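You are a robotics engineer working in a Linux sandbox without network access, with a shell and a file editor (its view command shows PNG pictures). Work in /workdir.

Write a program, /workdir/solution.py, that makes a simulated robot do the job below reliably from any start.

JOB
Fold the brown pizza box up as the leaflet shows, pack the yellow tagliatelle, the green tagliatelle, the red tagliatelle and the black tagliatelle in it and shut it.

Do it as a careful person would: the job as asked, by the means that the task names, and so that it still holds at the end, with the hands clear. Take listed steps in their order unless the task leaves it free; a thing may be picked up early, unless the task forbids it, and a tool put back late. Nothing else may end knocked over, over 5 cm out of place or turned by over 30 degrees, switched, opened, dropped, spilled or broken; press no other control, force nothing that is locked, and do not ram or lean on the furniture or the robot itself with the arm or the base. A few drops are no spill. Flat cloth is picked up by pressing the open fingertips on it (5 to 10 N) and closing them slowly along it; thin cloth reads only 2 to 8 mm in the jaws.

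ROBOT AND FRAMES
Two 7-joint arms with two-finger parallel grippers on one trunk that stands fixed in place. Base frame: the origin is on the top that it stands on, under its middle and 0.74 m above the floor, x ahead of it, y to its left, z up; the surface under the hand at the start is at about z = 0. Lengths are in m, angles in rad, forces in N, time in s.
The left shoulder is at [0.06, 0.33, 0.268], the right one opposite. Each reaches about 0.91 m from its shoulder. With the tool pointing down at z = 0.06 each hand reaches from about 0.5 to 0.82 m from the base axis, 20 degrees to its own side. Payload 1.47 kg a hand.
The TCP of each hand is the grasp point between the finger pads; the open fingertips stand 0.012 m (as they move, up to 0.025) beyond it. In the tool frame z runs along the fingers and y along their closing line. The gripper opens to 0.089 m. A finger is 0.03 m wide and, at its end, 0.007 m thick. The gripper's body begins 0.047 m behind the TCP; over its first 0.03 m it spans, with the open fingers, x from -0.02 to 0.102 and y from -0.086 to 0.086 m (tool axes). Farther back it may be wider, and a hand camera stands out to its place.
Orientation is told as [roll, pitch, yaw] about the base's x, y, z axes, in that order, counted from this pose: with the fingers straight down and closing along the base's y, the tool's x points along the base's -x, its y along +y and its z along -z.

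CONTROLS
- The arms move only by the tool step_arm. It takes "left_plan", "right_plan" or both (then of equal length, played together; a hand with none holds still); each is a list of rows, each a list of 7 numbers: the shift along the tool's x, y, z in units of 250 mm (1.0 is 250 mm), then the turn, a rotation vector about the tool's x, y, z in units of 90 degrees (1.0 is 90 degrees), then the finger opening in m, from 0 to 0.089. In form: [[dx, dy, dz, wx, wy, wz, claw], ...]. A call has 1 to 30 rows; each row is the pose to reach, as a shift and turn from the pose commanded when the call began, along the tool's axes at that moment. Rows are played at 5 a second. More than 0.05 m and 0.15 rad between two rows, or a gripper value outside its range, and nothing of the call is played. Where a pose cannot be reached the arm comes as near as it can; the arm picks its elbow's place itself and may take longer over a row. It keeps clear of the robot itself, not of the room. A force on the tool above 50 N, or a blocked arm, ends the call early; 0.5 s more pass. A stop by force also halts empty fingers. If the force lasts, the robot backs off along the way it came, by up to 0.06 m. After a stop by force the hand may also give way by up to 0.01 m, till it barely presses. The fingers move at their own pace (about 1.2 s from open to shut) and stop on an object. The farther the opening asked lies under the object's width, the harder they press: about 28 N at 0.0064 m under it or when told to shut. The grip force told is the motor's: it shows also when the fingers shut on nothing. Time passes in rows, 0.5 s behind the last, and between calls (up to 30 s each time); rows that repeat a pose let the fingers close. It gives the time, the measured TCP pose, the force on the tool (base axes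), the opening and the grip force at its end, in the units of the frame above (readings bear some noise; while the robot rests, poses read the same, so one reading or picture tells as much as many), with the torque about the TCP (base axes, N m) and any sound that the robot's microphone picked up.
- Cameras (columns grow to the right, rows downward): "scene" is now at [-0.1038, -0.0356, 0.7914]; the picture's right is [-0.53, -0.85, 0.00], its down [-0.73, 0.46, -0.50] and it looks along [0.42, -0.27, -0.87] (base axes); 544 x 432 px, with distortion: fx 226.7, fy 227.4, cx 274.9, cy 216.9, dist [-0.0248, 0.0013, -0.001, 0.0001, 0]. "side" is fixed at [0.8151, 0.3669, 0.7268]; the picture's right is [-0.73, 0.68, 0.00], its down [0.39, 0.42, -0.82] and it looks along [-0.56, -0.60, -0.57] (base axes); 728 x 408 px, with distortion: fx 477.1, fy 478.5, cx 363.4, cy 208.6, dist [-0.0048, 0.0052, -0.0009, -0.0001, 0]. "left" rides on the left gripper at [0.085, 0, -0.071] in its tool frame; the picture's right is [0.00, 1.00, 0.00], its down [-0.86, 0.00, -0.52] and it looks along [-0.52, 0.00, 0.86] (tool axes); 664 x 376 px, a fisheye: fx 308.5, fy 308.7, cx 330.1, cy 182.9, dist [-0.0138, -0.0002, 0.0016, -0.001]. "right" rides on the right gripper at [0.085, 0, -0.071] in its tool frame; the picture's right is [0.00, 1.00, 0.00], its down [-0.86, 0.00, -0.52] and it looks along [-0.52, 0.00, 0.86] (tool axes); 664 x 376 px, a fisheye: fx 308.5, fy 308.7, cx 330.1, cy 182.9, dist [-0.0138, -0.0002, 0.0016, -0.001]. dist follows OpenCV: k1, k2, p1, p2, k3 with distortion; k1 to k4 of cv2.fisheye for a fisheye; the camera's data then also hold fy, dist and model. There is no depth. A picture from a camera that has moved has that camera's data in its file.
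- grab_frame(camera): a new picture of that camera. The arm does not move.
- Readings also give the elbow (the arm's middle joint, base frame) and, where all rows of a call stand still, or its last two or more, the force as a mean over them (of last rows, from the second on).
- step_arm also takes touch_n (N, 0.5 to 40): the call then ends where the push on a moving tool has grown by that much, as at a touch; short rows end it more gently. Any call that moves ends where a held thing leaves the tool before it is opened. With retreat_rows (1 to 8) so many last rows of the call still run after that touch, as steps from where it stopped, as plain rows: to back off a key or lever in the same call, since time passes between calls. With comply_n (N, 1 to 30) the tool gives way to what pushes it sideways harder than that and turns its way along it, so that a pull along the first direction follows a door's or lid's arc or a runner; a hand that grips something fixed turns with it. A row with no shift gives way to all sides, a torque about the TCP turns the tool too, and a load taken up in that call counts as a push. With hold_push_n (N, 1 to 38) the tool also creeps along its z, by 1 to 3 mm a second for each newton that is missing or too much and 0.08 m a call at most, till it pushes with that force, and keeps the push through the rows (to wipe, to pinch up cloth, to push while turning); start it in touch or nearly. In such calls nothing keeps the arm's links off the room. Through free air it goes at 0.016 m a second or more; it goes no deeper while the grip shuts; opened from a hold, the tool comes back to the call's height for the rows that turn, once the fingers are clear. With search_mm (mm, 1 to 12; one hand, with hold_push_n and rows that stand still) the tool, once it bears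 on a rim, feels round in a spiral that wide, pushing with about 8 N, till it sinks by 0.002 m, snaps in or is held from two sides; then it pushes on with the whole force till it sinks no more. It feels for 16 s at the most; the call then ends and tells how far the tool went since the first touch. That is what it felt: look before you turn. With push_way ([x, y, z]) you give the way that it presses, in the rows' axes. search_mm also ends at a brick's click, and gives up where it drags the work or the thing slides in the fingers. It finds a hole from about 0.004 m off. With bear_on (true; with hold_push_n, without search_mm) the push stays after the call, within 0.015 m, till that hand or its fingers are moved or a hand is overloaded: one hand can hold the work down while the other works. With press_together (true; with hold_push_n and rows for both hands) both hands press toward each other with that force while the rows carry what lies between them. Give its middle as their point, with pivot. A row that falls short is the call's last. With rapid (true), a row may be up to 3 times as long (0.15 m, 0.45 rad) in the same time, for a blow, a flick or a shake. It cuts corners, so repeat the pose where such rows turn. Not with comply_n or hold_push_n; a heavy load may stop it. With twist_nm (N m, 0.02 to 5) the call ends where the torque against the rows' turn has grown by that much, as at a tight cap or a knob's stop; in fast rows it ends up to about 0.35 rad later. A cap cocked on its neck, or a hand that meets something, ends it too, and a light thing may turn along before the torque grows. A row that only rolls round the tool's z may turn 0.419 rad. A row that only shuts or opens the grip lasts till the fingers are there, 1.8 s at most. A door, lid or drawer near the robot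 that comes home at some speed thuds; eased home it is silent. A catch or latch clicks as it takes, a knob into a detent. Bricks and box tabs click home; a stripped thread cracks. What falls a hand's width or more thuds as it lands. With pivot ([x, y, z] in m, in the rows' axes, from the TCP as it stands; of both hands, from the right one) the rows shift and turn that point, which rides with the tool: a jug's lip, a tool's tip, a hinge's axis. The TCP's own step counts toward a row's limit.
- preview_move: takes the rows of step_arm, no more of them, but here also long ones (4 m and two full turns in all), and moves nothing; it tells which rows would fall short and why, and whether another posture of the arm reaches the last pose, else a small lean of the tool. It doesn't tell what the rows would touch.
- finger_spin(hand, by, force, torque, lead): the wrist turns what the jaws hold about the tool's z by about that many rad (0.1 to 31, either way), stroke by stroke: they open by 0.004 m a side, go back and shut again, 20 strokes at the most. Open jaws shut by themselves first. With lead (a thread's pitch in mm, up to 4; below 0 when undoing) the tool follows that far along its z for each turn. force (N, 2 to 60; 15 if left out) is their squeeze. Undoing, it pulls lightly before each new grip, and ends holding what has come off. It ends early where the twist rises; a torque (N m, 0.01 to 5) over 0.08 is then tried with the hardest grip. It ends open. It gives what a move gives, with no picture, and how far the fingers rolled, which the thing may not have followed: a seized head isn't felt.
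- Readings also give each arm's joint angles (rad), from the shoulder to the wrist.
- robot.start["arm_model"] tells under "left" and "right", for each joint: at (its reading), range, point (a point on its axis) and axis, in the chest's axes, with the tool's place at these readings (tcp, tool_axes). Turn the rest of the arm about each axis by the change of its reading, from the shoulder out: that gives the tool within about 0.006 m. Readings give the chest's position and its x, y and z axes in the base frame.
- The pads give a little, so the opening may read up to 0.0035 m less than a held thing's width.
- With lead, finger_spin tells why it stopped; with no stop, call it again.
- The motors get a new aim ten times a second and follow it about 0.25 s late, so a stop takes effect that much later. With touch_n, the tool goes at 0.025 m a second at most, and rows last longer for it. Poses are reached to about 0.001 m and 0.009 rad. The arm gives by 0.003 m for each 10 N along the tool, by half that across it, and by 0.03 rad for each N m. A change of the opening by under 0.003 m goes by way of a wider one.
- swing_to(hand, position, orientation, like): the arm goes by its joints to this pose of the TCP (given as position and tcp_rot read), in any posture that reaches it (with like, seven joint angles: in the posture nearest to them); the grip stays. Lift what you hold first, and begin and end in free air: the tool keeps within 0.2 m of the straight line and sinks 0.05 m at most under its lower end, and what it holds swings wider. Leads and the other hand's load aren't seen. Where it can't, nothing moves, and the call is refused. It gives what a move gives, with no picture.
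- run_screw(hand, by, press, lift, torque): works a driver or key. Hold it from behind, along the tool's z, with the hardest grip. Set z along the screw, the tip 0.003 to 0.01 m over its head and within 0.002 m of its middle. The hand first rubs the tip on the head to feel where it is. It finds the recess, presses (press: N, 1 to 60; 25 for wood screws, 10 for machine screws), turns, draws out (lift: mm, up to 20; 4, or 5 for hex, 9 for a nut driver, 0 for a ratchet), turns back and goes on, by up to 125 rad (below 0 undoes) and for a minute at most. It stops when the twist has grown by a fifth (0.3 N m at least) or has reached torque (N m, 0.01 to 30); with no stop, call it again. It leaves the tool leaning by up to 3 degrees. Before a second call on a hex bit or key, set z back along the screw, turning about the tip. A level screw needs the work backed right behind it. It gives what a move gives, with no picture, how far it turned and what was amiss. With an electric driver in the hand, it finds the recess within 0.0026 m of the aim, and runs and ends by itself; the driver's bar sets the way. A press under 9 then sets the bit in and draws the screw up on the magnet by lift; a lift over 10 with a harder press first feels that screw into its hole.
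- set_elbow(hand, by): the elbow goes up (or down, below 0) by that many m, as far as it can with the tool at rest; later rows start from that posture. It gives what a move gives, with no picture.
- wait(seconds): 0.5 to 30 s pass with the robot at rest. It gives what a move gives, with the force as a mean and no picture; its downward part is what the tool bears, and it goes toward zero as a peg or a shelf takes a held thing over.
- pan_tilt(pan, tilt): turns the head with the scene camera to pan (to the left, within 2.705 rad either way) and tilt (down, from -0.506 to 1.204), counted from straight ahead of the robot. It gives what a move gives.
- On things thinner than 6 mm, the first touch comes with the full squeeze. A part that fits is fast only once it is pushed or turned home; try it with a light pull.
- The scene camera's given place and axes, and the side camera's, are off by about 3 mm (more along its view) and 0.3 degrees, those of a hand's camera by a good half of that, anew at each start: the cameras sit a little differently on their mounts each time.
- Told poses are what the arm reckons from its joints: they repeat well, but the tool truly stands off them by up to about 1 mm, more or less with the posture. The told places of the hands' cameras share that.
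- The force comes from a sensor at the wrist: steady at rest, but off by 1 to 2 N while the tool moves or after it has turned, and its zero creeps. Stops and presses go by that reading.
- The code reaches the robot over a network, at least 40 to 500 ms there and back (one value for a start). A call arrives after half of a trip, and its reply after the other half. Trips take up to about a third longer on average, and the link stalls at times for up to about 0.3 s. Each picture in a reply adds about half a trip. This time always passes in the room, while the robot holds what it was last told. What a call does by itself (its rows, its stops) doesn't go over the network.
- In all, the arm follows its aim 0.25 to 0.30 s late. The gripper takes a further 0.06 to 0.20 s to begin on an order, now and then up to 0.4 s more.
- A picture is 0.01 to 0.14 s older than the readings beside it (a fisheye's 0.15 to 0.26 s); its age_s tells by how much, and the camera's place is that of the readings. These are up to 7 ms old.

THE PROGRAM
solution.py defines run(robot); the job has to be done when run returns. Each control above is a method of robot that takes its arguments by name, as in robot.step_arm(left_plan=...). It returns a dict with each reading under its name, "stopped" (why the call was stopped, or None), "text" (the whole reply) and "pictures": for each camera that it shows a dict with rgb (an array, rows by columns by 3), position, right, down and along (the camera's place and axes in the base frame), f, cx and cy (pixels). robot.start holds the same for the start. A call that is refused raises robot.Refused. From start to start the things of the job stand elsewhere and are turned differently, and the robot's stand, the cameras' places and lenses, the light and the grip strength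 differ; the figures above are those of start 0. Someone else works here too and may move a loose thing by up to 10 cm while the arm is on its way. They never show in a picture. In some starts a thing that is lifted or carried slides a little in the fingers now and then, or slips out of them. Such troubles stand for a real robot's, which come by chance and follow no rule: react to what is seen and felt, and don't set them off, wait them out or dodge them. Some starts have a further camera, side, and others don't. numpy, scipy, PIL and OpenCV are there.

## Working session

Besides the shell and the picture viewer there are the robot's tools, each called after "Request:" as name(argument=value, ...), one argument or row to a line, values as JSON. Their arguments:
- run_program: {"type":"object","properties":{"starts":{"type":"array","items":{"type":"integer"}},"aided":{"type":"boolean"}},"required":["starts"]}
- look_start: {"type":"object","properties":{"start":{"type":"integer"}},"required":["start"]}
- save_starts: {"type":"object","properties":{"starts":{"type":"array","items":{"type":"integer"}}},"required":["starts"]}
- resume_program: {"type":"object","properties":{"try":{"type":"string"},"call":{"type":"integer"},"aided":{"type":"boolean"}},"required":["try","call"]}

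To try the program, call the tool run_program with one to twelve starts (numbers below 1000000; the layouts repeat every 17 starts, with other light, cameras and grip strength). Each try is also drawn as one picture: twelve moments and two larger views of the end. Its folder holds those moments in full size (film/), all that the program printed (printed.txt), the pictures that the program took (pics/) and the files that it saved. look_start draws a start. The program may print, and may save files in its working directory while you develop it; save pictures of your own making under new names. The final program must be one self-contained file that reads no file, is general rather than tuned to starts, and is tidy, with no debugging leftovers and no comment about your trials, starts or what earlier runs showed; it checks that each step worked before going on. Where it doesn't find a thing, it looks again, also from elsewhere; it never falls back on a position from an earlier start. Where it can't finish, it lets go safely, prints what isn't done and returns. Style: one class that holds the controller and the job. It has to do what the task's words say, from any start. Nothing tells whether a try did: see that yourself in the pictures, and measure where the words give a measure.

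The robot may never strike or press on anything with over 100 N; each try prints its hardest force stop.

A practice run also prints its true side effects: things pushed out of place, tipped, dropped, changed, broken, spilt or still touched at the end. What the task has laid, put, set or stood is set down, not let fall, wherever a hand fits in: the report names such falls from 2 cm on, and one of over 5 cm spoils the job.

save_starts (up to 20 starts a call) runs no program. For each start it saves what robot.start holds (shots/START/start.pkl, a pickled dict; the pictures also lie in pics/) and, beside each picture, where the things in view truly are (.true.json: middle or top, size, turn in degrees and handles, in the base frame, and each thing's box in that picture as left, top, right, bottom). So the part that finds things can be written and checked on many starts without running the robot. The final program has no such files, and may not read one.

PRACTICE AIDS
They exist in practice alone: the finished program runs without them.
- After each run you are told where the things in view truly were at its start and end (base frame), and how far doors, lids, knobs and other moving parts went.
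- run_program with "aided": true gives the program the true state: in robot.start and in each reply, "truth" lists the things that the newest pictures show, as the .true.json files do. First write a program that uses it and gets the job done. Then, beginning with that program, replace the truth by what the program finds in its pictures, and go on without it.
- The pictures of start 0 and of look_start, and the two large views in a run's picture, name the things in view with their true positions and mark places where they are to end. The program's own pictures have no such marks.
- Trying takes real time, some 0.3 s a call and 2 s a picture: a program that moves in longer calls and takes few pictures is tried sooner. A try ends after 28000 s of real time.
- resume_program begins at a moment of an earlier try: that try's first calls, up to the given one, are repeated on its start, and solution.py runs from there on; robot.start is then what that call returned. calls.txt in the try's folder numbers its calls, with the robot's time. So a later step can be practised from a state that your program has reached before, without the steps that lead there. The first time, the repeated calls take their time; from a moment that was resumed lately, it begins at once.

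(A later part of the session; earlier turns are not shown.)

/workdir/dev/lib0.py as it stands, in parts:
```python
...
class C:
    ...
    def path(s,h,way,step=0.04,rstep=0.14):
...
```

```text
truly, at the end (base frame, m): brown pizza box middle [-0.208, 0.059, 0.002], turned -178.0 degrees; yellow tagliatelle middle [-0.247, 0.021, 0.017], turned -176.0 degrees; brown pizza box inside top [-0.208, 0.057, 0.003], turned -178.0 degrees; green tagliatelle middle [-0.167, 0.024, 0.017], turned -48.0 degrees; red tagliatelle middle [-0.25, 0.095, 0.017], turned 137.0 degrees; black tagliatelle middle [-0.169, 0.099, 0.017], turned 156.0 degrees; brown pizza box wall top middle [-0.211, 0.152, 0.055], turned to 85.8 degrees (shut 90.0, open 0.0); brown pizza box front wall middle [-0.211, 0.156, 0.028], turned to 89.5 degrees (shut 90.0, open 0.0); brown pizza box left front ear middle [-0.149, 0.155, 0.028], turned to 89.6 degrees (shut 90.0, open 0.0); brown pizza box inner wall middle [-0.211, 0.149, 0.029], turned to 93.4 degrees (shut 90.0, open 0.0); brown pizza box lid flap middle [-0.211, 0.144, 0.027], turned to 86.0 degrees (shut 90.0, open 0.0); brown pizza box right front ear middle [-0.273, 0.15, 0.028], turned to 89.6 degrees (shut 90.0, open 0.0); brown pizza box lid middle [-0.208, 0.052, 0.052], turned to 93.9 degrees (shut 90.0, open 0.0); brown pizza box left lid wing middle [-0.121, 0.058, 0.031], turned to 89.9 degrees (shut 90.0, open 0.0); brown pizza box left side middle [-0.117, 0.062, 0.028], turned to 89.9 degrees (shut 90.0, open 0.0); brown pizza box right lid wing middle [-0.295, 0.052, 0.031], turned to 90.6 degrees (shut 90.0, open 0.0)
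truly, parts that move: brown pizza box right front ear turns from 90 (shut) to 0 (open) degrees: -0 at the start, -54.8 to 159.7 on the way, 89.6 at the end; brown pizza box right side turns from 90 (shut) to 0 (open) degrees: 0 at the start, -0.1 to 153.7 on the way, 90.2 at the end; brown pizza box left front ear turns from 90 (shut) to 0 (open) degrees: -0 at the start, -28.8 to 157.9 on the way, 89.6 at the end; brown pizza box inner wall turns from 90 (shut) to 0 (open) degrees: -0 at the start, -0 to 130.7 on the way, 93.4 at the end; brown pizza box wall top turns from 90 (shut) to 0 (open) degrees: -0 at the start, -0 to 87.1 on the way, 85.8 at the end; brown pizza box front wall turns from 90 (shut) to 0 (open) degrees: -0 at the start, -1.7 to 90.6 on the way, 89.5 at the end; brown pizza box right back ear turns from 90 (shut) to 0 (open) degrees: 0 at the start, -54.8 to 162.8 on the way, 89.5 at the end; brown pizza box back wall turns from 90 (shut) to 0 (open) degrees: -0 at the start, -0.4 to 90.5 on the way, 87.7 at the end
146 s: left side done.
298 s: right side done.
320 s: right front ear done.
340 s: left back ear done.
367 s: right back ear done.
420 s: left front ear done.
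492 s: inner wall done.
591 s: left lid wing done.
Looking again, as the left arm was stopped.
Looking again, as the left arm was stopped.
714 s: lid flap done.
754 s: right lid wing done.
828 s: back wall done.
864 s: yellow done.
898 s: green done.
944 s: red done.
Looking again, as the arm found no way to the box.
1073 s: black done.
1274 s: lid done.
The box is folded, packed and shut.

start 225: the program ran to its end; ended at 1190 s after 662 calls; force stops 0; side effects: none; picture: runs/074_start225/film.png
truly, at the start (base frame, m): brown pizza box middle [0.103, -0.156, 0.002], turned 43.0 degrees; yellow tagliatelle middle [0.537, -0.093, 0.014], turned 163.0 degrees; brown pizza box inside top [0.102, -0.155, 0.003], turned 43.0 degrees; green tagliatelle middle [0.658, -0.174, 0.014], turned 90.0 degrees; red tagliatelle middle [0.365, -0.344, 0.026], turned -164.0 degrees; black tagliatelle middle [0.403, -0.423, 0.026], turned -124.0 degrees; leaflet middle [0.297, 0.072, 0.133], turned -31.0 degrees; brown pizza box right front ear middle [0.273, -0.164, 0.002], turned to -0.0 degrees (shut 90.0, open 0.0); brown pizza box right side middle [0.189, -0.075, 0.002], turned to 0.0 degrees (shut 90.0, open 0.0); pasta board middle [0.339, -0.405, 0.006], turned -64.0 degrees; brown pizza box right back ear middle [0.105, 0.014, 0.002], turned to 0.0 degrees (shut 90.0, open 0.0); brown pizza box front wall middle [0.188, -0.245, 0.002], turned to -0.0 degrees (shut 90.0, open 0.0); brown pizza box wall top middle [0.208, -0.267, 0.002], turned to -0.0 degrees (shut 90.0, open 0.0); brown pizza box inner wall middle [0.228, -0.289, 0.002], turned to -0.0 degrees (shut 90.0, open 0.0); crumb tray middle [0.559, -0.318, 0.01], turned 42.0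 degrees; brown pizza box back wall middle [0.018, -0.066, 0.002], turned to -0.0 degrees (shut 90.0, open 0.0)
truly, at the end (base frame, m): brown pizza box middle [-0.199, 0.053, 0.002], turned 175.0 degrees; yellow tagliatelle middle [-0.238, 0.015, 0.017], turned -163.0 degrees; brown pizza box inside top [-0.199, 0.051, 0.003], turned 175.0 degrees; black tagliatelle middle [-0.156, 0.087, 0.017], turned 176.0 degrees; brown pizza box back wall middle [-0.207, -0.045, 0.028], turned to 87.7 degrees (shut 90.0, open 0.0); brown pizza box right back ear middle [-0.268, -0.036, 0.028], turned to 89.5 degrees (shut 90.0, open 0.0); brown pizza box left back ear middle [-0.144, -0.046, 0.028], turned to 89.5 degrees (shut 90.0, open 0.0); brown pizza box lid middle [-0.199, 0.045, 0.052], turned to 93.8 degrees (shut 90.0, open 0.0); brown pizza box right lid wing middle [-0.285, 0.056, 0.031], turned to 91.7 degrees (shut 90.0, open 0.0); brown pizza box right side middle [-0.29, 0.06, 0.028], turned to 90.4 degrees (shut 90.0, open 0.0); brown pizza box left lid wing middle [-0.113, 0.041, 0.031], turned to 90.7 degrees (shut 90.0, open 0.0); brown pizza box left side middle [-0.108, 0.045, 0.028], turned to 90.1 degrees (shut 90.0, open 0.0); brown pizza box wall top middle [-0.191, 0.146, 0.055], turned to 87.5 degrees (shut 90.0, open 0.0); brown pizza box lid flap middle [-0.192, 0.137, 0.028], turned to 86.0 degrees (shut 90.0, open 0.0); brown pizza box inner wall middle [-0.191, 0.142, 0.029], turned to 91.7 degrees (shut 90.0, open 0.0); brown pizza box right front ear middle [-0.253, 0.151, 0.028], turned to 89.6 degrees (shut 90.0, open 0.0)
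truly, parts that move: brown pizza box right front ear turns from 90 (shut) to 0 (open) degrees: -0 at the start, -51.8 to 157.6 on the way, 89.6 at the end; brown pizza box right side turns from 90 (shut) to 0 (open) degrees: 0 at the start, 0 to 152.8 on the way, 90.4 at the end; brown pizza box right back ear turns from 90 (shut) to 0 (open) degrees: 0 at the start, -51.7 to 161.6 on the way, 89.5 at the end; brown pizza box front wall turns from 90 (shut) to 0 (open) degrees: -0 at the start, -0.1 to 90.6 on the way, 89.5 at the end; brown pizza box wall top turns from 90 (shut) to 0 (open) degrees: -0 at the start, -0 to 88.9 on the way, 87.5 at the end; brown pizza box inner wall turns from 90 (shut) to 0 (open) degrees: -0 at the start, -0 to 131.4 on the way, 91.7 at the end; brown pizza box back wall turns from 90 (shut) to 0 (open) degrees: -0 at the start, -0.4 to 90.5 on the way, 87.7 at the end; brown pizza box left side turns from 90 (shut) to 0 (open) degrees: 0 at the start, 0 to 152.4 on the way, 90.1 at the end
100 s: left side done.
Looking again, as the right arm was stopped.
248 s: right side done.
275 s: right front ear done.
304 s: left front ear done.
338 s: right back ear done.
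400 s: left back ear done.
484 s: inner wall done.
593 s: lid flap done.
631 s: left lid wing done.
704 s: right lid wing done.
786 s: back wall done.
828 s: yellow done.
881 s: green done.
Looking again, as it slipped out of the fingers.
939 s: red done.
976 s: black done.
1188 s: lid done.
The box is folded, packed and shut.

start 227: the program ran to its end; ended at 1044 s after 554 calls; force stops 0; side effects: none; picture: runs/074_start227/film.png
truly, at the start (base frame, m): brown pizza box middle [0.188, 0.134, 0.002], turned 9.0 degrees; yellow tagliatelle middle [0.432, -0.129, 0.014], turned 86.0 degrees; brown pizza box inside top [0.188, 0.135, 0.003], turned 9.0 degrees; green tagliatelle middle [0.567, -0.309, 0.014], turned 40.0 degrees; red tagliatelle middle [0.222, -0.136, 0.026], turned 169.0 degrees; black tagliatelle middle [0.221, -0.224, 0.026], turned -151.0 degrees; leaflet middle [0.489, 0.166, 0.133], turned -82.0 degrees; brown pizza box right front ear middle [0.324, 0.032, 0.002], turned to -0.0 degrees (shut 90.0, open 0.0); brown pizza box right side middle [0.304, 0.153, 0.002], turned to 0.0 degrees (shut 90.0, open 0.0); crumb tray middle [0.37, -0.32, 0.01], turned -3.0 degrees; brown pizza box front wall middle [0.208, 0.012, 0.002], turned to -0.0 degrees (shut 90.0, open 0.0); brown pizza box wall top middle [0.213, -0.018, 0.002], turned to -0.0 degrees (shut 90.0, open 0.0); brown pizza box inner wall middle [0.218, -0.047, 0.002], turned to -0.0 degrees (shut 90.0, open 0.0); brown pizza box right back ear middle [0.284, 0.274, 0.002], turned to 0.0 degrees (shut 90.0, open 0.0); pasta board middle [0.171, -0.179, 0.006], turned -91.0 degrees; brown pizza box back wall middle [0.168, 0.255, 0.002], turned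 to -0.0 degrees (shut 90.0, open 0.0)
truly, at the end (base frame, m): brown pizza box middle [0.248, 0.386, 0.002], turned -176.0 degrees; yellow tagliatelle middle [0.211, 0.348, 0.017], turned 85.0 degrees; brown pizza box inside top [0.248, 0.384, 0.003], turned -176.0 degrees; green tagliatelle middle [0.291, 0.35, 0.017], turned -110.0 degrees; red tagliatelle middle [0.206, 0.425, 0.017], turned 108.0 degrees; black tagliatelle middle [0.287, 0.431, 0.017], turned 85.0 degrees; brown pizza box wall top middle [0.242, 0.479, 0.055], turned to 77.1 degrees (shut 90.0, open 0.0); brown pizza box left front ear middle [0.304, 0.483, 0.028], turned to 89.6 degrees (shut 90.0, open 0.0); brown pizza box front wall middle [0.242, 0.483, 0.028], turned to 89.6 degrees (shut 90.0, open 0.0); brown pizza box inner wall middle [0.242, 0.476, 0.03], turned to 101.9 degrees (shut 90.0, open 0.0); brown pizza box lid flap middle [0.243, 0.471, 0.028], turned to 86.2 degrees (shut 90.0, open 0.0); brown pizza box left back ear middle [0.316, 0.297, 0.028], turned to 89.5 degrees (shut 90.0, open 0.0); brown pizza box back wall middle [0.254, 0.288, 0.028], turned to 87.7 degrees (shut 90.0, open 0.0); leaflet middle [0.497, 0.168, 0.133], turned -83.0 degrees; brown pizza box right front ear middle [0.18, 0.475, 0.027], turned to 89.6 degrees (shut 90.0, open 0.0); brown pizza box lid middle [0.248, 0.379, 0.052], turned to 93.7 degrees (shut 90.0, open 0.0)
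truly, parts that move: brown pizza box right front ear turns from 90 (shut) to 0 (open) degrees: -0 at the start, -41.9 to 160 on the way, 89.6 at the end; brown pizza box right side turns from 90 (shut) to 0 (open) degrees: 0 at the start, 0 to 150.2 on the way, 91.1 at the end; brown pizza box front wall turns from 90 (shut) to 0 (open) degrees: -0 at the start, -0.2 to 90.6 on the way, 89.6 at the end; brown pizza box wall top turns from 90 (shut) to 0 (open) degrees: -0 at the start, -0.7 to 80.6 on the way, 77.1 at the end; brown pizza box inner wall turns from 90 (shut) to 0 (open) degrees: -0 at the start, -0 to 130.6 on the way, 101.9 at the end; brown pizza box right back ear turns from 90 (shut) to 0 (open) degrees: 0 at the start, -41.8 to 159.8 on the way, 89.5 at the end; brown pizza box back wall turns from 90 (shut) to 0 (open) degrees: -0 at the start, -1.1 to 90.5 on the way, 87.7 at the end; brown pizza box right lid wing turns from 90 (shut) to 0 (open) degrees: 0 at the start, 0 to 154.8 on the way, 89.9 at the end
70 s: right side done.
137 s: left side done.
169 s: left front ear done.
207 s: right front ear done.
271 s: right back ear done.
353 s: left back ear done.
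485 s: inner wall done.
534 s: lid flap done.
655 s: right lid wing done.
727 s: left lid wing done.
808 s: back wall done.
850 s: yellow done.
888 s: green done.
921 s: red done.
960 s: black done.
1041 s: lid done.
The box is folded, packed and shut.

start 228: the program ran to its end; ended at 1018 s after 570 calls; force stops 0; side effects: none; picture: runs/074_start228/film.png
truly, at the start (base frame, m): brown pizza box middle [0.123, -0.159, 0.002], turned 5.0 degrees; yellow tagliatelle middle [0.472, -0.533, 0.014], turned 110.0 degrees; brown pizza box inside top [0.123, -0.157, 0.003], turned 5.0 degrees; green tagliatelle middle [0.576, -0.663, 0.014], turned -10.0 degrees; red tagliatelle middle [0.178, -0.489, 0.026], turned 158.0 degrees; black tagliatelle middle [0.159, -0.575, 0.026], turned -162.0 degrees; leaflet middle [0.475, -0.168, 0.133], turned -81.0 degrees; pasta board middle [0.12, -0.521, 0.006], turned -102.0 degrees; brown pizza box right back ear middle [0.229, -0.026, 0.002], turned to 0.0 degrees (shut 90.0, open 0.0); brown pizza box right side middle [0.241, -0.148, 0.002], turned to 0.0 degrees (shut 90.0, open 0.0); brown pizza box right lid wing middle [0.208, 0.095, 0.002], turned to 0.0 degrees (shut 90.0, open 0.0); brown pizza box right front ear middle [0.252, -0.27, 0.002], turned to -0.0 degrees (shut 90.0, open 0.0); crumb tray middle [0.37, -0.62, 0.01], turned -3.0 degrees; brown pizza box back wall middle [0.112, -0.036, 0.002], turned to -0.0 degrees (shut 90.0, open 0.0)
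truly, at the end (base frame, m): brown pizza box middle [0.255, 0.132, 0.002], turned -48.0 degrees; yellow tagliatelle middle [0.31, 0.13, 0.017], turned -120.0 degrees; brown pizza box inside top [0.257, 0.134, 0.003], turned -48.0 degrees; green tagliatelle middle [0.257, 0.187, 0.017], turned 91.0 degrees; red tagliatelle middle [0.25, 0.08, 0.017], turned -73.0 degrees; black tagliatelle middle [0.201, 0.137, 0.017], turned -123.0 degrees; brown pizza box back wall middle [0.328, 0.197, 0.028], turned to 87.7 degrees (shut 90.0, open 0.0); brown pizza box left back ear middle [0.283, 0.241, 0.028], turned to 89.5 degrees (shut 90.0, open 0.0); brown pizza box right back ear middle [0.367, 0.148, 0.028], turned to 89.5 degrees (shut 90.0, open 0.0); brown pizza box lid middle [0.261, 0.137, 0.053], turned to 93.4 degrees (shut 90.0, open 0.0); brown pizza box left lid wing middle [0.2, 0.2, 0.032], turned to 90.2 degrees (shut 90.0, open 0.0); brown pizza box left side middle [0.194, 0.201, 0.028], turned to 89.5 degrees (shut 90.0, open 0.0); brown pizza box right lid wing middle [0.317, 0.07, 0.032], turned to 88.5 degrees (shut 90.0, open 0.0); brown pizza box right side middle [0.316, 0.064, 0.028], turned to 89.5 degrees (shut 90.0, open 0.0); brown pizza box wall top middle [0.186, 0.07, 0.055], turned to 76.1 degrees (shut 90.0, open 0.0); brown pizza box lid flap middle [0.192, 0.076, 0.029], turned to 86.4 degrees (shut 90.0, open 0.0)
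truly, parts that move: brown pizza box right back ear turns from 90 (shut) to 0 (open) degrees: 0 at the start, -25.8 to 153.2 on the way, 89.5 at the end; brown pizza box right side turns from 90 (shut) to 0 (open) degrees: 0 at the start, 0 to 147.1 on the way, 89.5 at the end; brown pizza box right lid wing turns from 90 (shut) to 0 (open) degrees: 0 at the start, 0 to 151.5 on the way, 88.5 at the end; brown pizza box right front ear turns from 90 (shut) to 0 (open) degrees: -0 at the start, -25.4 to 157.4 on the way, 89.6 at the end; brown pizza box back wall turns from 90 (shut) to 0 (open) degrees: -0 at the start, -0.2 to 90.5 on the way, 87.7 at the end; brown pizza box inner wall turns from 90 (shut) to 0 (open) degrees: -0 at the start, -0 to 127.1 on the way, 102.9 at the end; brown pizza box front wall turns from 90 (shut) to 0 (open) degrees: -0 at the start, -0.2 to 90.6 on the way, 89.6 at the end; brown pizza box wall top turns from 90 (shut) to 0 (open) degrees: -0 at the start, -0.8 to 80.3 on the way, 76.1 at the end
66 s: right side done.
148 s: left side done.
181 s: right back ear done.
254 s: left back ear done.
289 s: right front ear done.
356 s: left front ear done.
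460 s: inner wall done.
510 s: lid flap done.
581 s: left lid wing done.
632 s: right lid wing done.
685 s: back wall done.
721 s: yellow done.
761 s: green done.
801 s: red done.
838 s: black done.
1016 s: lid done.
The box is folded, packed and shut.

start 229: the program ran to its end; ended at 1073 s after 643 calls; force stops 0; side effects: none; picture: runs/074_start229/film.png
truly, at the start (base frame, m): brown pizza box middle [0.137, -0.142, 0.002], turned -2.0 degrees; yellow tagliatelle middle [0.383, -0.482, 0.014], turned 65.0 degrees; brown pizza box inside top [0.137, -0.14, 0.003], turned -2.0 degrees; green tagliatelle middle [0.509, -0.612, 0.014], turned 36.0 degrees; red tagliatelle middle [0.211, -0.48, 0.026], turned 164.0 degrees; black tagliatelle middle [0.202, -0.567, 0.026], turned -156.0 degrees; leaflet middle [0.41, -0.141, 0.133], turned -83.0 degrees; pasta board middle [0.156, -0.518, 0.006], turned -96.0 degrees; brown pizza box right back ear middle [0.26, -0.024, 0.002], turned to 0.0 degrees (shut 90.0, open 0.0); crumb tray middle [0.37, -0.62, 0.01], turned -3.0 degrees; brown pizza box right side middle [0.255, -0.147, 0.002], turned to 0.0 degrees (shut 90.0, open 0.0); brown pizza box right lid wing middle [0.255, 0.098, 0.002], turned to 0.0 degrees (shut 90.0, open 0.0)
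truly, at the end (base frame, m): brown pizza box middle [0.233, 0.136, 0.002], turned -50.0 degrees; yellow tagliatelle middle [0.29, 0.132, 0.017], turned 175.0 degrees; brown pizza box inside top [0.235, 0.137, 0.003], turned -50.0 degrees; green tagliatelle middle [0.24, 0.191, 0.017], turned 85.0 degrees; brown pizza box back wall middle [0.308, 0.198, 0.028], turned to 87.7 degrees (shut 90.0, open 0.0); brown pizza box right back ear middle [0.345, 0.148, 0.028], turned to 89.5 degrees (shut 90.0, open 0.0); brown pizza box lid middle [0.239, 0.14, 0.052], turned to 93.6 degrees (shut 90.0, open 0.0); brown pizza box left lid wing middle [0.181, 0.205, 0.031], turned to 90.7 degrees (shut 90.0, open 0.0); brown pizza box left side middle [0.174, 0.206, 0.028], turned to 89.5 degrees (shut 90.0, open 0.0); brown pizza box right lid wing middle [0.292, 0.072, 0.031], turned to 90.6 degrees (shut 90.0, open 0.0); brown pizza box right side middle [0.292, 0.065, 0.028], turned to 89.6 degrees (shut 90.0, open 0.0); brown pizza box wall top middle [0.162, 0.076, 0.055], turned to 86.1 degrees (shut 90.0, open 0.0); brown pizza box lid flap middle [0.168, 0.081, 0.028], turned to 86.2 degrees (shut 90.0, open 0.0); brown pizza box inner wall middle [0.165, 0.078, 0.029], turned to 93.1 degrees (shut 90.0, open 0.0); brown pizza box left front ear middle [0.122, 0.123, 0.028], turned to 89.6 degrees (shut 90.0, open 0.0); brown pizza box front wall middle [0.159, 0.073, 0.028], turned to 89.5 degrees (shut 90.0, open 0.0)
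truly, parts that move: brown pizza box right back ear turns from 90 (shut) to 0 (open) degrees: 0 at the start, -25.3 to 164.4 on the way, 89.5 at the end; brown pizza box right side turns from 90 (shut) to 0 (open) degrees: 0 at the start, 0 to 146.9 on the way, 89.6 at the end; brown pizza box right lid wing turns from 90 (shut) to 0 (open) degrees: 0 at the start, 0 to 153.7 on the way, 90.6 at the end; brown pizza box right front ear turns from 90 (shut) to 0 (open) degrees: -0 at the start, -25 to 169.8 on the way, 89.6 at the end; brown pizza box lid flap turns from 90 (shut) to 0 (open) degrees: 0 at the start, 0 to 112.4 on the way, 86.2 at the end; brown pizza box lid turns from 90 (shut) to 0 (open) degrees: 0 at the start, -12.5 to 93.6 on the way, 93.6 at the end; brown pizza box back wall turns from 90 (shut) to 0 (open) degrees: -0 at the start, -0.3 to 90.5 on the way, 87.7 at the end; brown pizza box front wall turns from 90 (shut) to 0 (open) degrees: -0 at the start, -0.1 to 90.6 on the way, 89.5 at the end
100 s: right side done.
215 s: left side done.
241 s: left back ear done.
267 s: right front ear done.
320 s: right back ear done.
378 s: left front ear done.
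485 s: inner wall done.
533 s: lid flap done.
606 s: left lid wing done.
675 s: right lid wing done.
735 s: back wall done.
774 s: yellow done.
810 s: green done.
844 s: red done.
879 s: black done.
Looking again, as the right arm was stopped.
1071 s: lid done.
The box is folded, packed and shut.

start 230: the program ran to its end; ended at 883 s after 524 calls; force stops 0; side effects: none; picture: runs/074_start230/film.png
truly, at the start (base frame, m): brown pizza box middle [0.108, -0.161, 0.002], turned -1.0 degrees; yellow tagliatelle middle [0.388, -0.501, 0.014], turned 117.0 degrees; brown pizza box inside top [0.108, -0.159, 0.003], turned -1.0 degrees; green tagliatelle middle [0.57, -0.628, 0.014], turned -20.0 degrees; red tagliatelle middle [0.163, -0.49, 0.026], turned 156.0 degrees; black tagliatelle middle [0.141, -0.576, 0.026], turned -164.0 degrees; leaflet middle [0.468, -0.191, 0.133], turned -84.0 degrees; brown pizza box right back ear middle [0.229, -0.041, 0.002], turned to 0.0 degrees (shut 90.0, open 0.0); brown pizza box right lid wing middle [0.221, 0.081, 0.002], turned to 0.0 degrees (shut 90.0, open 0.0); brown pizza box right side middle [0.226, -0.164, 0.002], turned to 0.0 degrees (shut 90.0, open 0.0); pasta board middle [0.104, -0.52, 0.006], turned -104.0 degrees; brown pizza box right front ear middle [0.224, -0.286, 0.002], turned to -0.0 degrees (shut 90.0, open 0.0); brown pizza box back wall middle [0.111, -0.038, 0.002], turned to -0.0 degrees (shut 90.0, open 0.0); brown pizza box lid middle [0.113, 0.08, 0.002], turned to 0.0 degrees (shut 90.0, open 0.0)
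truly, at the end (base frame, m): brown pizza box middle [0.473, 0.201, 0.002], turned 105.0 degrees; yellow tagliatelle middle [0.428, 0.229, 0.017], turned -173.0 degrees; brown pizza box inside top [0.472, 0.201, 0.003], turned 105.0 degrees; green tagliatelle middle [0.449, 0.153, 0.017], turned 80.0 degrees; brown pizza box wall top middle [0.563, 0.226, 0.055], turned to 78.0 degrees (shut 90.0, open 0.0); brown pizza box inner wall middle [0.56, 0.225, 0.03], turned to 101.1 degrees (shut 90.0, open 0.0); brown pizza box front wall middle [0.567, 0.227, 0.028], turned to 89.6 degrees (shut 90.0, open 0.0); brown pizza box lid flap middle [0.555, 0.224, 0.028], turned to 86.2 degrees (shut 90.0, open 0.0); brown pizza box right front ear middle [0.547, 0.286, 0.028], turned to 89.6 degrees (shut 90.0, open 0.0); brown pizza box left front ear middle [0.58, 0.166, 0.028], turned to 89.6 degrees (shut 90.0, open 0.0); brown pizza box lid middle [0.466, 0.199, 0.052], turned to 93.6 degrees (shut 90.0, open 0.0); brown pizza box back wall middle [0.379, 0.175, 0.028], turned to 87.8 degrees (shut 90.0, open 0.0); brown pizza box right lid wing middle [0.447, 0.283, 0.031], turned to 91.5 degrees (shut 90.0, open 0.0); brown pizza box right side middle [0.449, 0.29, 0.028], turned to 89.5 degrees (shut 90.0, open 0.0); brown pizza box right back ear middle [0.367, 0.237, 0.028], turned to 89.5 degrees (shut 90.0, open 0.0); brown pizza box left lid wing middle [0.492, 0.117, 0.031], turned to 93.4 degrees (shut 90.0, open 0.0)
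truly, parts that move: brown pizza box right back ear turns from 90 (shut) to 0 (open) degrees: 0 at the start, -24.4 to 157.6 on the way, 89.5 at the end; brown pizza box right lid wing turns from 90 (shut) to 0 (open) degrees: 0 at the start, 0 to 155.1 on the way, 91.5 at the end; brown pizza box right side turns from 90 (shut) to 0 (open) degrees: 0 at the start, 0 to 146.6 on the way, 89.5 at the end; brown pizza box right front ear turns from 90 (shut) to 0 (open) degrees: -0 at the start, -24.1 to 159.3 on the way, 89.6 at the end; brown pizza box back wall turns from 90 (shut) to 0 (open) degrees: -0 at the start, -1.2 to 90.5 on the way, 87.8 at the end; brown pizza box lid turns from 90 (shut) to 0 (open) degrees: 0 at the start, -25 to 93.6 on the way, 93.6 at the end; brown pizza box front wall turns from 90 (shut) to 0 (open) degrees: -0 at the start, -0.1 to 90.6 on the way, 89.6 at the end; brown pizza box wall top turns from 90 (shut) to 0 (open) degrees: -0 at the start, -0 to 80.8 on the way, 78 at the end
69 s: right side done.
198 s: left side done.
222 s: left back ear done.
250 s: right front ear done.
312 s: left front ear done.
344 s: right back ear done.
443 s: inner wall done.
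481 s: left lid wing done.
554 s: lid flap done.
591 s: right lid wing done.
639 s: back wall done.
674 s: yellow done.
708 s: green done.
748 s: red done.
784 s: black done.
881 s: lid done.
The box is folded, packed and shut.

start 231: the program ran to its end; ended at 748 s after 503 calls; force stops 0; side effects: none; picture: runs/074_start231/film.png
truly, at the start (base frame, m): brown pizza box middle [0.079, -0.16, 0.002], turned 2.0 degrees; yellow tagliatelle middle [0.482, -0.532, 0.014], turned 88.0 degrees; brown pizza box inside top [0.079, -0.158, 0.003], turned 2.0 degrees; green tagliatelle middle [0.559, -0.646, 0.014], turned 33.0 degrees; red tagliatelle middle [0.177, -0.478, 0.026], turned 171.0 degrees; black tagliatelle middle [0.179, -0.566, 0.026], turned -149.0 degrees; leaflet middle [0.457, -0.112, 0.133], turned -94.0 degrees; pasta board middle [0.128, -0.524, 0.006], turned -89.0 degrees; brown pizza box right back ear middle [0.193, -0.033, 0.002], turned to 0.0 degrees (shut 90.0, open 0.0); brown pizza box right side middle [0.197, -0.156, 0.002], turned to 0.0 degrees (shut 90.0, open 0.0); brown pizza box right lid wing middle [0.178, 0.089, 0.002], turned to 0.0 degrees (shut 90.0, open 0.0); brown pizza box right front ear middle [0.201, -0.278, 0.002], turned to -0.0 degrees (shut 90.0, open 0.0); crumb tray middle [0.37, -0.62, 0.01], turned -3.0 degrees
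truly, at the end (base frame, m): brown pizza box middle [0.242, 0.135, 0.002], turned -51.0 degrees; yellow tagliatelle middle [0.291, 0.13, 0.017], turned -123.0 degrees; brown pizza box inside top [0.244, 0.136, 0.003], turned -51.0 degrees; green tagliatelle middle [0.246, 0.193, 0.017], turned 93.0 degrees; black tagliatelle middle [0.187, 0.143, 0.017], turned -89.0 degrees; brown pizza box back wall middle [0.319, 0.196, 0.028], turned to 87.7 degrees (shut 90.0, open 0.0); brown pizza box left back ear middle [0.276, 0.242, 0.028], turned to 89.5 degrees (shut 90.0, open 0.0); brown pizza box right back ear middle [0.354, 0.145, 0.028], turned to 89.5 degrees (shut 90.0, open 0.0); brown pizza box lid middle [0.248, 0.139, 0.052], turned to 93.8 degrees (shut 90.0, open 0.0); brown pizza box left lid wing middle [0.191, 0.206, 0.031], turned to 88.1 degrees (shut 90.0, open 0.0); brown pizza box left side middle [0.185, 0.206, 0.028], turned to 89.8 degrees (shut 90.0, open 0.0); brown pizza box right lid wing middle [0.3, 0.07, 0.031], turned to 90.4 degrees (shut 90.0, open 0.0); brown pizza box right side middle [0.3, 0.064, 0.028], turned to 89.8 degrees (shut 90.0, open 0.0); brown pizza box wall top middle [0.17, 0.077, 0.055], turned to 79.5 degrees (shut 90.0, open 0.0); leaflet middle [0.457, -0.112, 0.133], turned -94.0 degrees; brown pizza box lid flap middle [0.176, 0.082, 0.028], turned to 86.0 degrees (shut 90.0, open 0.0)
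truly, parts that move: brown pizza box right back ear turns from 90 (shut) to 0 (open) degrees: 0 at the start, -27.8 to 157.4 on the way, 89.5 at the end; brown pizza box right side turns from 90 (shut) to 0 (open) degrees: 0 at the start, 0 to 148.1 on the way, 89.8 at the end; brown pizza box right lid wing turns from 90 (shut) to 0 (open) degrees: 0 at the start, 0 to 153.7 on the way, 90.4 at the end; brown pizza box right front ear turns from 90 (shut) to 0 (open) degrees: -0 at the start, -27.8 to 154.3 on the way, 89.6 at the end; brown pizza box back wall turns from 90 (shut) to 0 (open) degrees: -0 at the start, -0.2 to 90.5 on the way, 87.7 at the end; brown pizza box front wall turns from 90 (shut) to 0 (open) degrees: -0 at the start, -0.2 to 90.5 on the way, 89.6 at the end; brown pizza box wall top turns from 90 (shut) to 0 (open) degrees: -0 at the start, -0.6 to 81.4 on the way, 79.5 at the end; brown pizza box inner wall turns from 90 (shut) to 0 (open) degrees: -0 at the start, -0.1 to 131.2 on the way, 99.6 at the end
61 s: right side done.
142 s: left side done.
166 s: right front ear done.
187 s: left back ear done.
249 s: right back ear done.
289 s: left front ear done.
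355 s: inner wall done.
417 s: lid flap done.
457 s: right lid wing done.
500 s: left lid wing done.
547 s: back wall done.
578 s: yellow done.
612 s: green done.
639 s: red done.
666 s: black done.
747 s: lid done.
The box is folded, packed and shut.

start 232: the program ran to its end; ended at 854 s after 573 calls; force stops 0; side effects: none; picture: runs/074_start232/film.png
truly, at the start (base frame, m): brown pizza box middle [0.186, -0.144, 0.002], turned -5.0 degrees; yellow tagliatelle middle [0.438, -0.37, 0.014], turned 73.0 degrees; brown pizza box inside top [0.187, -0.142, 0.003], turned -5.0 degrees; green tagliatelle middle [0.507, -0.524, 0.014], turned 41.0 degrees; red tagliatelle middle [0.183, -0.459, 0.026], turned -167.0 degrees; black tagliatelle middle [0.217, -0.54, 0.026], turned -127.0 degrees; leaflet middle [0.467, -0.085, 0.133], turned -88.0 degrees; brown pizza box right back ear middle [0.315, -0.033, 0.002], turned to 0.0 degrees (shut 90.0, open 0.0); brown pizza box right lid wing middle [0.317, 0.09, 0.002], turned to 0.0 degrees (shut 90.0, open 0.0); pasta board middle [0.154, -0.519, 0.006], turned -67.0 degrees; brown pizza box right side middle [0.304, -0.155, 0.002], turned to 0.0 degrees (shut 90.0, open 0.0); brown pizza box back wall middle [0.198, -0.021, 0.002], turned to -0.0 degrees (shut 90.0, open 0.0); brown pizza box lid middle [0.209, 0.097, 0.002], turned to 0.0 degrees (shut 90.0, open 0.0); crumb tray middle [0.37, -0.62, 0.01], turned -3.0 degrees; brown pizza box right front ear middle [0.292, -0.277, 0.002], turned to -0.0 degrees (shut 90.0, open 0.0); brown pizza box lid flap middle [0.219, 0.21, 0.002], turned to 0.0 degrees (shut 90.0, open 0.0)
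truly, at the end (base frame, m): brown pizza box middle [0.25, -0.307, 0.002], turned 2.0 degrees; yellow tagliatelle middle [0.288, -0.268, 0.017], turned 91.0 degrees; brown pizza box inside top [0.25, -0.305, 0.003], turned 2.0 degrees; green tagliatelle middle [0.207, -0.27, 0.017], turned 148.0 degrees; brown pizza box back wall middle [0.247, -0.21, 0.028], turned to 88.3 degrees (shut 90.0, open 0.0); brown pizza box left back ear middle [0.185, -0.216, 0.028], turned to 89.5 degrees (shut 90.0, open 0.0); brown pizza box right back ear middle [0.309, -0.212, 0.028], turned to 89.5 degrees (shut 90.0, open 0.0); brown pizza box lid middle [0.25, -0.301, 0.052], turned to 93.1 degrees (shut 90.0, open 0.0); brown pizza box left lid wing middle [0.163, -0.306, 0.031], turned to 91.8 degrees (shut 90.0, open 0.0); leaflet middle [0.467, -0.085, 0.133], turned -88.0 degrees; brown pizza box left side middle [0.158, -0.31, 0.028], turned to 89.5 degrees (shut 90.0, open 0.0); brown pizza box right lid wing middle [0.336, -0.301, 0.031], turned to 90.9 degrees (shut 90.0, open 0.0); brown pizza box right side middle [0.341, -0.304, 0.028], turned to 89.6 degrees (shut 90.0, open 0.0); crumb tray middle [0.37, -0.62, 0.01], turned -3.0 degrees; brown pizza box wall top middle [0.253, -0.401, 0.055], turned to 80.4 degrees (shut 90.0, open 0.0); brown pizza box right front ear middle [0.315, -0.399, 0.028], turned to 89.6 degrees (shut 90.0, open 0.0)
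truly, parts that move: brown pizza box right back ear turns from 90 (shut) to 0 (open) degrees: 0 at the start, -21.2 to 160.5 on the way, 89.5 at the end; brown pizza box right lid wing turns from 90 (shut) to 0 (open) degrees: 0 at the start, 0 to 154 on the way, 90.9 at the end; brown pizza box right side turns from 90 (shut) to 0 (open) degrees: 0 at the start, 0 to 145.4 on the way, 89.6 at the end; brown pizza box back wall turns from 90 (shut) to 0 (open) degrees: -0 at the start, -0.2 to 90.5 on the way, 88.3 at the end; brown pizza box lid turns from 90 (shut) to 0 (open) degrees: 0 at the start, -3.4 to 93.1 on the way, 93.1 at the end; brown pizza box right front ear turns from 90 (shut) to 0 (open) degrees: -0 at the start, -20.9 to 154.9 on the way, 89.6 at the end; brown pizza box lid flap turns from 90 (shut) to 0 (open) degrees: 0 at the start, 0 to 113.3 on the way, 86.9 at the end; brown pizza box inner wall turns from 90 (shut) to 0 (open) degrees: -0 at the start, -0 to 125.3 on the way, 98.7 at the end
58 s: right side done.
134 s: left side done.
163 s: right front ear done.
219 s: right back ear done.
278 s: left front ear done.
340 s: left back ear done.
444 s: inner wall done.
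488 s: lid flap done.
529 s: right lid wing done.
590 s: left lid wing done.
661 s: back wall done.
687 s: yellow done.
Looking again, as a finger came down on something.
722 s: green done.
744 s: red done.
770 s: black done.
853 s: lid done.
The box is folded, packed and shut.

start 234: the program ran to its end; ended at 918 s after 555 calls; force stops 0; side effects: none; picture: runs/074_start234/film.png
truly, at the start (base frame, m): brown pizza box middle [0.196, -0.169, 0.002], turned -6.0 degrees; yellow tagliatelle middle [0.465, -0.525, 0.014], turned 112.0 degrees; brown pizza box inside top [0.196, -0.167, 0.003], turned -6.0 degrees; green tagliatelle middle [0.524, -0.661, 0.014], turned -13.0 degrees; red tagliatelle middle [0.187, -0.447, 0.026], turned -177.0 degrees; black tagliatelle middle [0.207, -0.532, 0.026], turned -137.0 degrees; leaflet middle [0.466, -0.191, 0.133], turned -86.0 degrees; brown pizza box right back ear middle [0.326, -0.059, 0.002], turned to 0.0 degrees (shut 90.0, open 0.0); brown pizza box right lid wing middle [0.329, 0.063, 0.002], turned to 0.0 degrees (shut 90.0, open 0.0); brown pizza box right side middle [0.313, -0.181, 0.002], turned to 0.0 degrees (shut 90.0, open 0.0); brown pizza box back wall middle [0.209, -0.046, 0.002], turned to -0.0 degrees (shut 90.0, open 0.0); brown pizza box lid middle [0.222, 0.071, 0.002], turned to 0.0 degrees (shut 90.0, open 0.0); brown pizza box right front ear middle [0.3, -0.303, 0.002], turned to -0.0 degrees (shut 90.0, open 0.0); brown pizza box lid flap middle [0.234, 0.184, 0.002], turned to 0.0 degrees (shut 90.0, open 0.0); brown pizza box left back ear middle [0.092, -0.034, 0.002], turned to 0.0 degrees (shut 90.0, open 0.0); brown pizza box left lid wing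 middle [0.115, 0.086, 0.002], turned to 0.0 degrees (shut 90.0, open 0.0)
truly, at the end (base frame, m): brown pizza box middle [0.242, 0.095, 0.002], turned -39.0 degrees; yellow tagliatelle middle [0.3, 0.1, 0.017], turned -129.0 degrees; brown pizza box inside top [0.243, 0.097, 0.003], turned -39.0 degrees; brown pizza box wall top middle [0.184, 0.022, 0.055], turned to 78.4 degrees (shut 90.0, open 0.0); brown pizza box inner wall middle [0.186, 0.025, 0.03], turned to 100.7 degrees (shut 90.0, open 0.0); brown pizza box front wall middle [0.182, 0.02, 0.028], turned to 89.6 degrees (shut 90.0, open 0.0); brown pizza box right front ear middle [0.232, -0.017, 0.028], turned to 89.6 degrees (shut 90.0, open 0.0); brown pizza box lid flap middle [0.189, 0.029, 0.027], turned to 85.9 degrees (shut 90.0, open 0.0); brown pizza box left front ear middle [0.135, 0.061, 0.028], turned to 89.6 degrees (shut 90.0, open 0.0); brown pizza box lid middle [0.247, 0.101, 0.052], turned to 94.0 degrees (shut 90.0, open 0.0); brown pizza box back wall middle [0.303, 0.171, 0.028], turned to 87.7 degrees (shut 90.0, open 0.0); brown pizza box right back ear middle [0.349, 0.129, 0.028], turned to 89.5 degrees (shut 90.0, open 0.0); brown pizza box right lid wing middle [0.312, 0.044, 0.031], turned to 90.9 degrees (shut 90.0, open 0.0); brown pizza box right side middle [0.314, 0.038, 0.028], turned to 89.7 degrees (shut 90.0, open 0.0); brown pizza box left lid wing middle [0.178, 0.152, 0.031], turned to 93.0 degrees (shut 90.0, open 0.0); brown pizza box left side middle [0.171, 0.153, 0.028], turned to 89.6 degrees (shut 90.0, open 0.0)
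truly, parts that move: brown pizza box right back ear turns from 90 (shut) to 0 (open) degrees: 0 at the start, -44.6 to 159.2 on the way, 89.5 at the end; brown pizza box right lid wing turns from 90 (shut) to 0 (open) degrees: 0 at the start, 0 to 153.9 on the way, 90.9 at the end; brown pizza box right side turns from 90 (shut) to 0 (open) degrees: 0 at the start, -0.1 to 150.9 on the way, 89.7 at the end; brown pizza box back wall turns from 90 (shut) to 0 (open) degrees: -0 at the start, -0.2 to 90.5 on the way, 87.7 at the end; brown pizza box lid turns from 90 (shut) to 0 (open) degrees: 0 at the start, -3.3 to 94 on the way, 94 at the end; brown pizza box right front ear turns from 90 (shut) to 0 (open) degrees: -0 at the start, -44.7 to 161.5 on the way, 89.6 at the end; brown pizza box lid flap turns from 90 (shut) to 0 (open) degrees: 0 at the start, 0 to 111.2 on the way, 85.9 at the end; brown pizza box left back ear turns from 90 (shut) to 0 (open) degrees: 0 at the start, -24.3 to 153.9 on the way, 89.5 at the end
112 s: left side done.
182 s: right side done.
210 s: right back ear done.
289 s: right front ear done.
313 s: left back ear done.
375 s: left front ear done.
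468 s: inner wall done.
514 s: lid flap done.
577 s: left lid wing done.
644 s: right lid wing done.
692 s: back wall done.
728 s: yellow done.
762 s: green done.
793 s: red done.
Looking again, as it slipped out of the fingers.
840 s: black done.
916 s: lid done.
The box is folded, packed and shut.

start 237: the program ran to its end; ended at 1296 s after 880 calls; force stops 1, the hardest at 52 N; side effects: none; picture: runs/074_start237/film.png
truly, at the start (base frame, m): brown pizza box middle [0.163, -0.131, 0.002], turned -6.0 degrees; yellow tagliatelle middle [0.493, -0.523, 0.014], turned 69.0 degrees; brown pizza box inside top [0.163, -0.129, 0.003], turned -6.0 degrees; green tagliatelle middle [0.55, -0.626, 0.014], turned 16.0 degrees; red tagliatelle middle [0.298, -0.435, 0.026], turned 170.0 degrees; black tagliatelle middle [0.297, -0.523, 0.026], turned -150.0 degrees; leaflet middle [0.434, -0.063, 0.133], turned -91.0 degrees; brown pizza box right back ear middle [0.294, -0.022, 0.002], turned to 0.0 degrees (shut 90.0, open 0.0); brown pizza box right lid wing middle [0.298, 0.1, 0.002], turned to 0.0 degrees (shut 90.0, open 0.0); brown pizza box right side middle [0.28, -0.144, 0.002], turned to 0.0 degrees (shut 90.0, open 0.0); brown pizza box back wall middle [0.177, -0.008, 0.002], turned to -0.0 degrees (shut 90.0, open 0.0); brown pizza box lid middle [0.19, 0.109, 0.002], turned to 0.0 degrees (shut 90.0, open 0.0); brown pizza box right front ear middle [0.266, -0.266, 0.002], turned to -0.0 degrees (shut 90.0, open 0.0)
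truly, at the end (base frame, m): brown pizza box middle [0.497, 0.301, 0.002], turned 106.0 degrees; yellow tagliatelle middle [0.447, 0.33, 0.017], turned -115.0 degrees; brown pizza box inside top [0.495, 0.3, 0.003], turned 106.0 degrees; green tagliatelle middle [0.468, 0.253, 0.017], turned 132.0 degrees; red tagliatelle middle [0.523, 0.349, 0.017], turned -44.0 degrees; brown pizza box wall top middle [0.587, 0.326, 0.054], turned to 94.3 degrees (shut 90.0, open 0.0); brown pizza box front wall middle [0.59, 0.327, 0.028], turned to 89.5 degrees (shut 90.0, open 0.0); brown pizza box inner wall middle [0.583, 0.325, 0.028], turned to 84.9 degrees (shut 90.0, open 0.0); brown pizza box lid flap middle [0.579, 0.323, 0.028], turned to 86.1 degrees (shut 90.0, open 0.0); brown pizza box left front ear middle [0.603, 0.266, 0.028], turned to 89.6 degrees (shut 90.0, open 0.0); brown pizza box back wall middle [0.403, 0.274, 0.028], turned to 87.7 degrees (shut 90.0, open 0.0); brown pizza box lid middle [0.49, 0.299, 0.052], turned to 93.7 degrees (shut 90.0, open 0.0); brown pizza box left back ear middle [0.423, 0.216, 0.028], turned to 89.5 degrees (shut 90.0, open 0.0); brown pizza box right back ear middle [0.39, 0.336, 0.028], turned to 89.5 degrees (shut 90.0, open 0.0); brown pizza box right lid wing middle [0.47, 0.383, 0.031], turned to 90.9 degrees (shut 90.0, open 0.0); brown pizza box right side middle [0.472, 0.389, 0.028], turned to 89.7 degrees (shut 90.0, open 0.0)
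truly, parts that move: brown pizza box right back ear turns from 90 (shut) to 0 (open) degrees: 0 at the start, -27.2 to 160.6 on the way, 89.5 at the end; brown pizza box right lid wing turns from 90 (shut) to 0 (open) degrees: 0 at the start, 0 to 154.5 on the way, 90.9 at the end; brown pizza box right side turns from 90 (shut) to 0 (open) degrees: 0 at the start, 0 to 147.5 on the way, 89.7 at the end; brown pizza box back wall turns from 90 (shut) to 0 (open) degrees: -0 at the start, -0.6 to 90.5 on the way, 87.7 at the end; brown pizza box lid turns from 90 (shut) to 0 (open) degrees: 0 at the start, -6.8 to 93.7 on the way, 93.7 at the end; brown pizza box right front ear turns from 90 (shut) to 0 (open) degrees: -0 at the start, -26.8 to 155.8 on the way, 89.6 at the end; brown pizza box lid flap turns from 90 (shut) to 0 (open) degrees: 0 at the start, 0 to 111.7 on the way, 86.1 at the end; brown pizza box front wall turns from 90 (shut) to 0 (open) degrees: -0 at the start, -0.1 to 90.5 on the way, 89.5 at the end
99 s: right side done.
171 s: left side done.
207 s: right front ear done.
266 s: right back ear done.
323 s: left back ear done.
367 s: left front ear done.
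Looking again, as the left arm was stopped.
Looking again, as the arms found no way to the box.
Looking again, as the left arm was stopped.
721 s: inner wall done.
780 s: left lid wing done.
817 s: lid flap done.
877 s: right lid wing done.
Looking again, as the left arm was stopped.
Looking again, as the left arm was stopped.
1002 s: back wall done.
1034 s: yellow done.
1063 s: green done.
1116 s: red done.
1164 s: black done.
Looking again, as the right arm was stopped.
1296 s: lid done.
The box is folded, packed and shut.
```

```bash
cd /workdir; cat > /tmp/tm.py <<'EOF'
import re,glob,os,sys
run,a,b=sys.argv[1],float(sys.argv[2]),float(sys.argv[3])
calls=[l.split() for l in open(f'runs/{run}/calls.txt')]
grabs=[(int(c[0]),float(c[1])) for c in calls if c[3]=='grab_frame']
pics=sorted(glob.glob(f'runs/{run}/pics/*.png'),key=lambda f:(int(os.path.basename(f).split('_')[0]),f))
pics=pics[len(pics)-len(grabs):]
print(' '.join(f'{t:.0f}s:{os.path.basename(p)[:-4]}' for (n,t),p in zip(grabs,pics) if a<=t<=b))
print(' '.join(f'{c[0]}:{float(c[1]):.0f}{c[3][:2]}' for c in calls if a<=float(c[1])<=b and c[3]!='grab_frame'))
EOF
python /tmp/tm.py 074_start222 503 690; sed -n 250,268p src/e_act.py
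```

```text
503s:344_right 508s:347_scene 508s:348_left 508s:349_right 517s:353_scene 517s:354_left 518s:355_right 537s:368_scene 537s:369_left 537s:370_right 548s:374_scene 548s:375_left 548s:376_right 639s:452_scene 639s:453_left 639s:454_right 646s:458_scene 646s:459_left 647s:460_right 675s:477_scene 675s:478_left 675s:479_right 680s:482_scene 680s:483_left 680s:484_right
319:506sw 320:508st 324:513sw 325:516sw 326:517st 330:519st 331:521st 332:523st 333:524st 334:526st 335:528st 336:529st 337:531st 338:533st 339:534st 340:536st 341:537st 345:539st 346:541sw 347:548sw 351:550st 352:551st 353:552st 354:553st 355:554st 356:554st 357:555st 358:558st 359:559st 360:561st 361:562st 362:565st 363:569st 364:574st 365:574st 366:580st 367:581st 368:584st 369:585st 370:587st 371:588st 372:589st 373:590st 374:590st 375:591st 376:592st 377:593st 378:594st 379:595st 380:596st 381:597st 382:598st 383:598st 384:599st 385:600st 386:601st 387:603st 388:604st 389:605st 390:606st 391:606st 392:607st 393:608st 394:609st 395:610st 396:611st 397:612st 398:613st 399:614st 400:614st 401:615st 402:616st 403:617st 404:620st 405:620st 406:621st 407:622st 408:623st 409:624st 410:625st 411:626st 412:626st 413:627st 414:628st 415:629st 416:630st 417:631st 418:632st 419:633st 420:635st 421:636st 422:637st 423:639st 427:642st 428:644sw 429:646sw 433:648st 434:649st 435:650st 436:651st 437:652st 438:653st 439:655st 440:656st 441:657st 442:659st 443:661st 444:664st 445:671wa 446:672st 447:673st 448:675st 452:678sw 453:680sw 457:682st 458:683st 459:684st 460:685st 461:686st 462:686st 463:689st 464:690st
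        lean = [tip_pose([0, -0.0932, z] + rot[:, 0] * x, rot @ turn(Y, max(tilt, np.radians(angle))), 0.012)
                for x, z, angle in [(0.01, 0.028, 20), (0.03, 0.03, 45), (0.03, 0.022, 45)]]
        return *(self.roll_stroke(sign, tilt, path) for path in (curl, catch, tuck)), lean

    def roll_task(self, name, folds):
        strokes, hover = [], 0.14 if self.tries[name] else 0.09
        for sign, tilt in ROLL_GRIPS:
            curl, catch, tuck, lean = self.roll_paths(sign, tilt)
            start = self.edge_stroke(FRONT_EDGE, -Y, ("pad", -sign, 0), [(FRONT_FLAP + 0.008, z) for z in (hover, 0)])
            strokes.append([*start, curl[5], catch[-1], tuck[-1], lean[0], lean[-1], raised(lean[-1], 0.08)])
        holds = self.hold_strokes([(x, 0.072) for x in (-0.02, 0, 0.02)], FRONT_EDGE, folds, sides=(0, -0.3, 0.3))
        handicap = np.add.outer([2 * abs(tilt) for _, tilt in ROLL_GRIPS], [abs(touch[1][0, 2]) for _, touch in holds])
        return strokes, holds, -7 * Y - (HOLD_FORCE if self.lies_flat(name) else 24) * Z, handicap

    def roll_front(self, name, plan, _):
        hand, (sign, tilt) = plan.hand, ROLL_GRIPS[plan.stroke]
        option, (curl, catch, tuck, lean) = (FRONT_EDGE, -Y, ("pad", -sign, 0)), self.roll_paths(sign, tilt)
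        if self.lies_flat(name):
            self.pry(name, hand, option, FRONT_FLAP)
```

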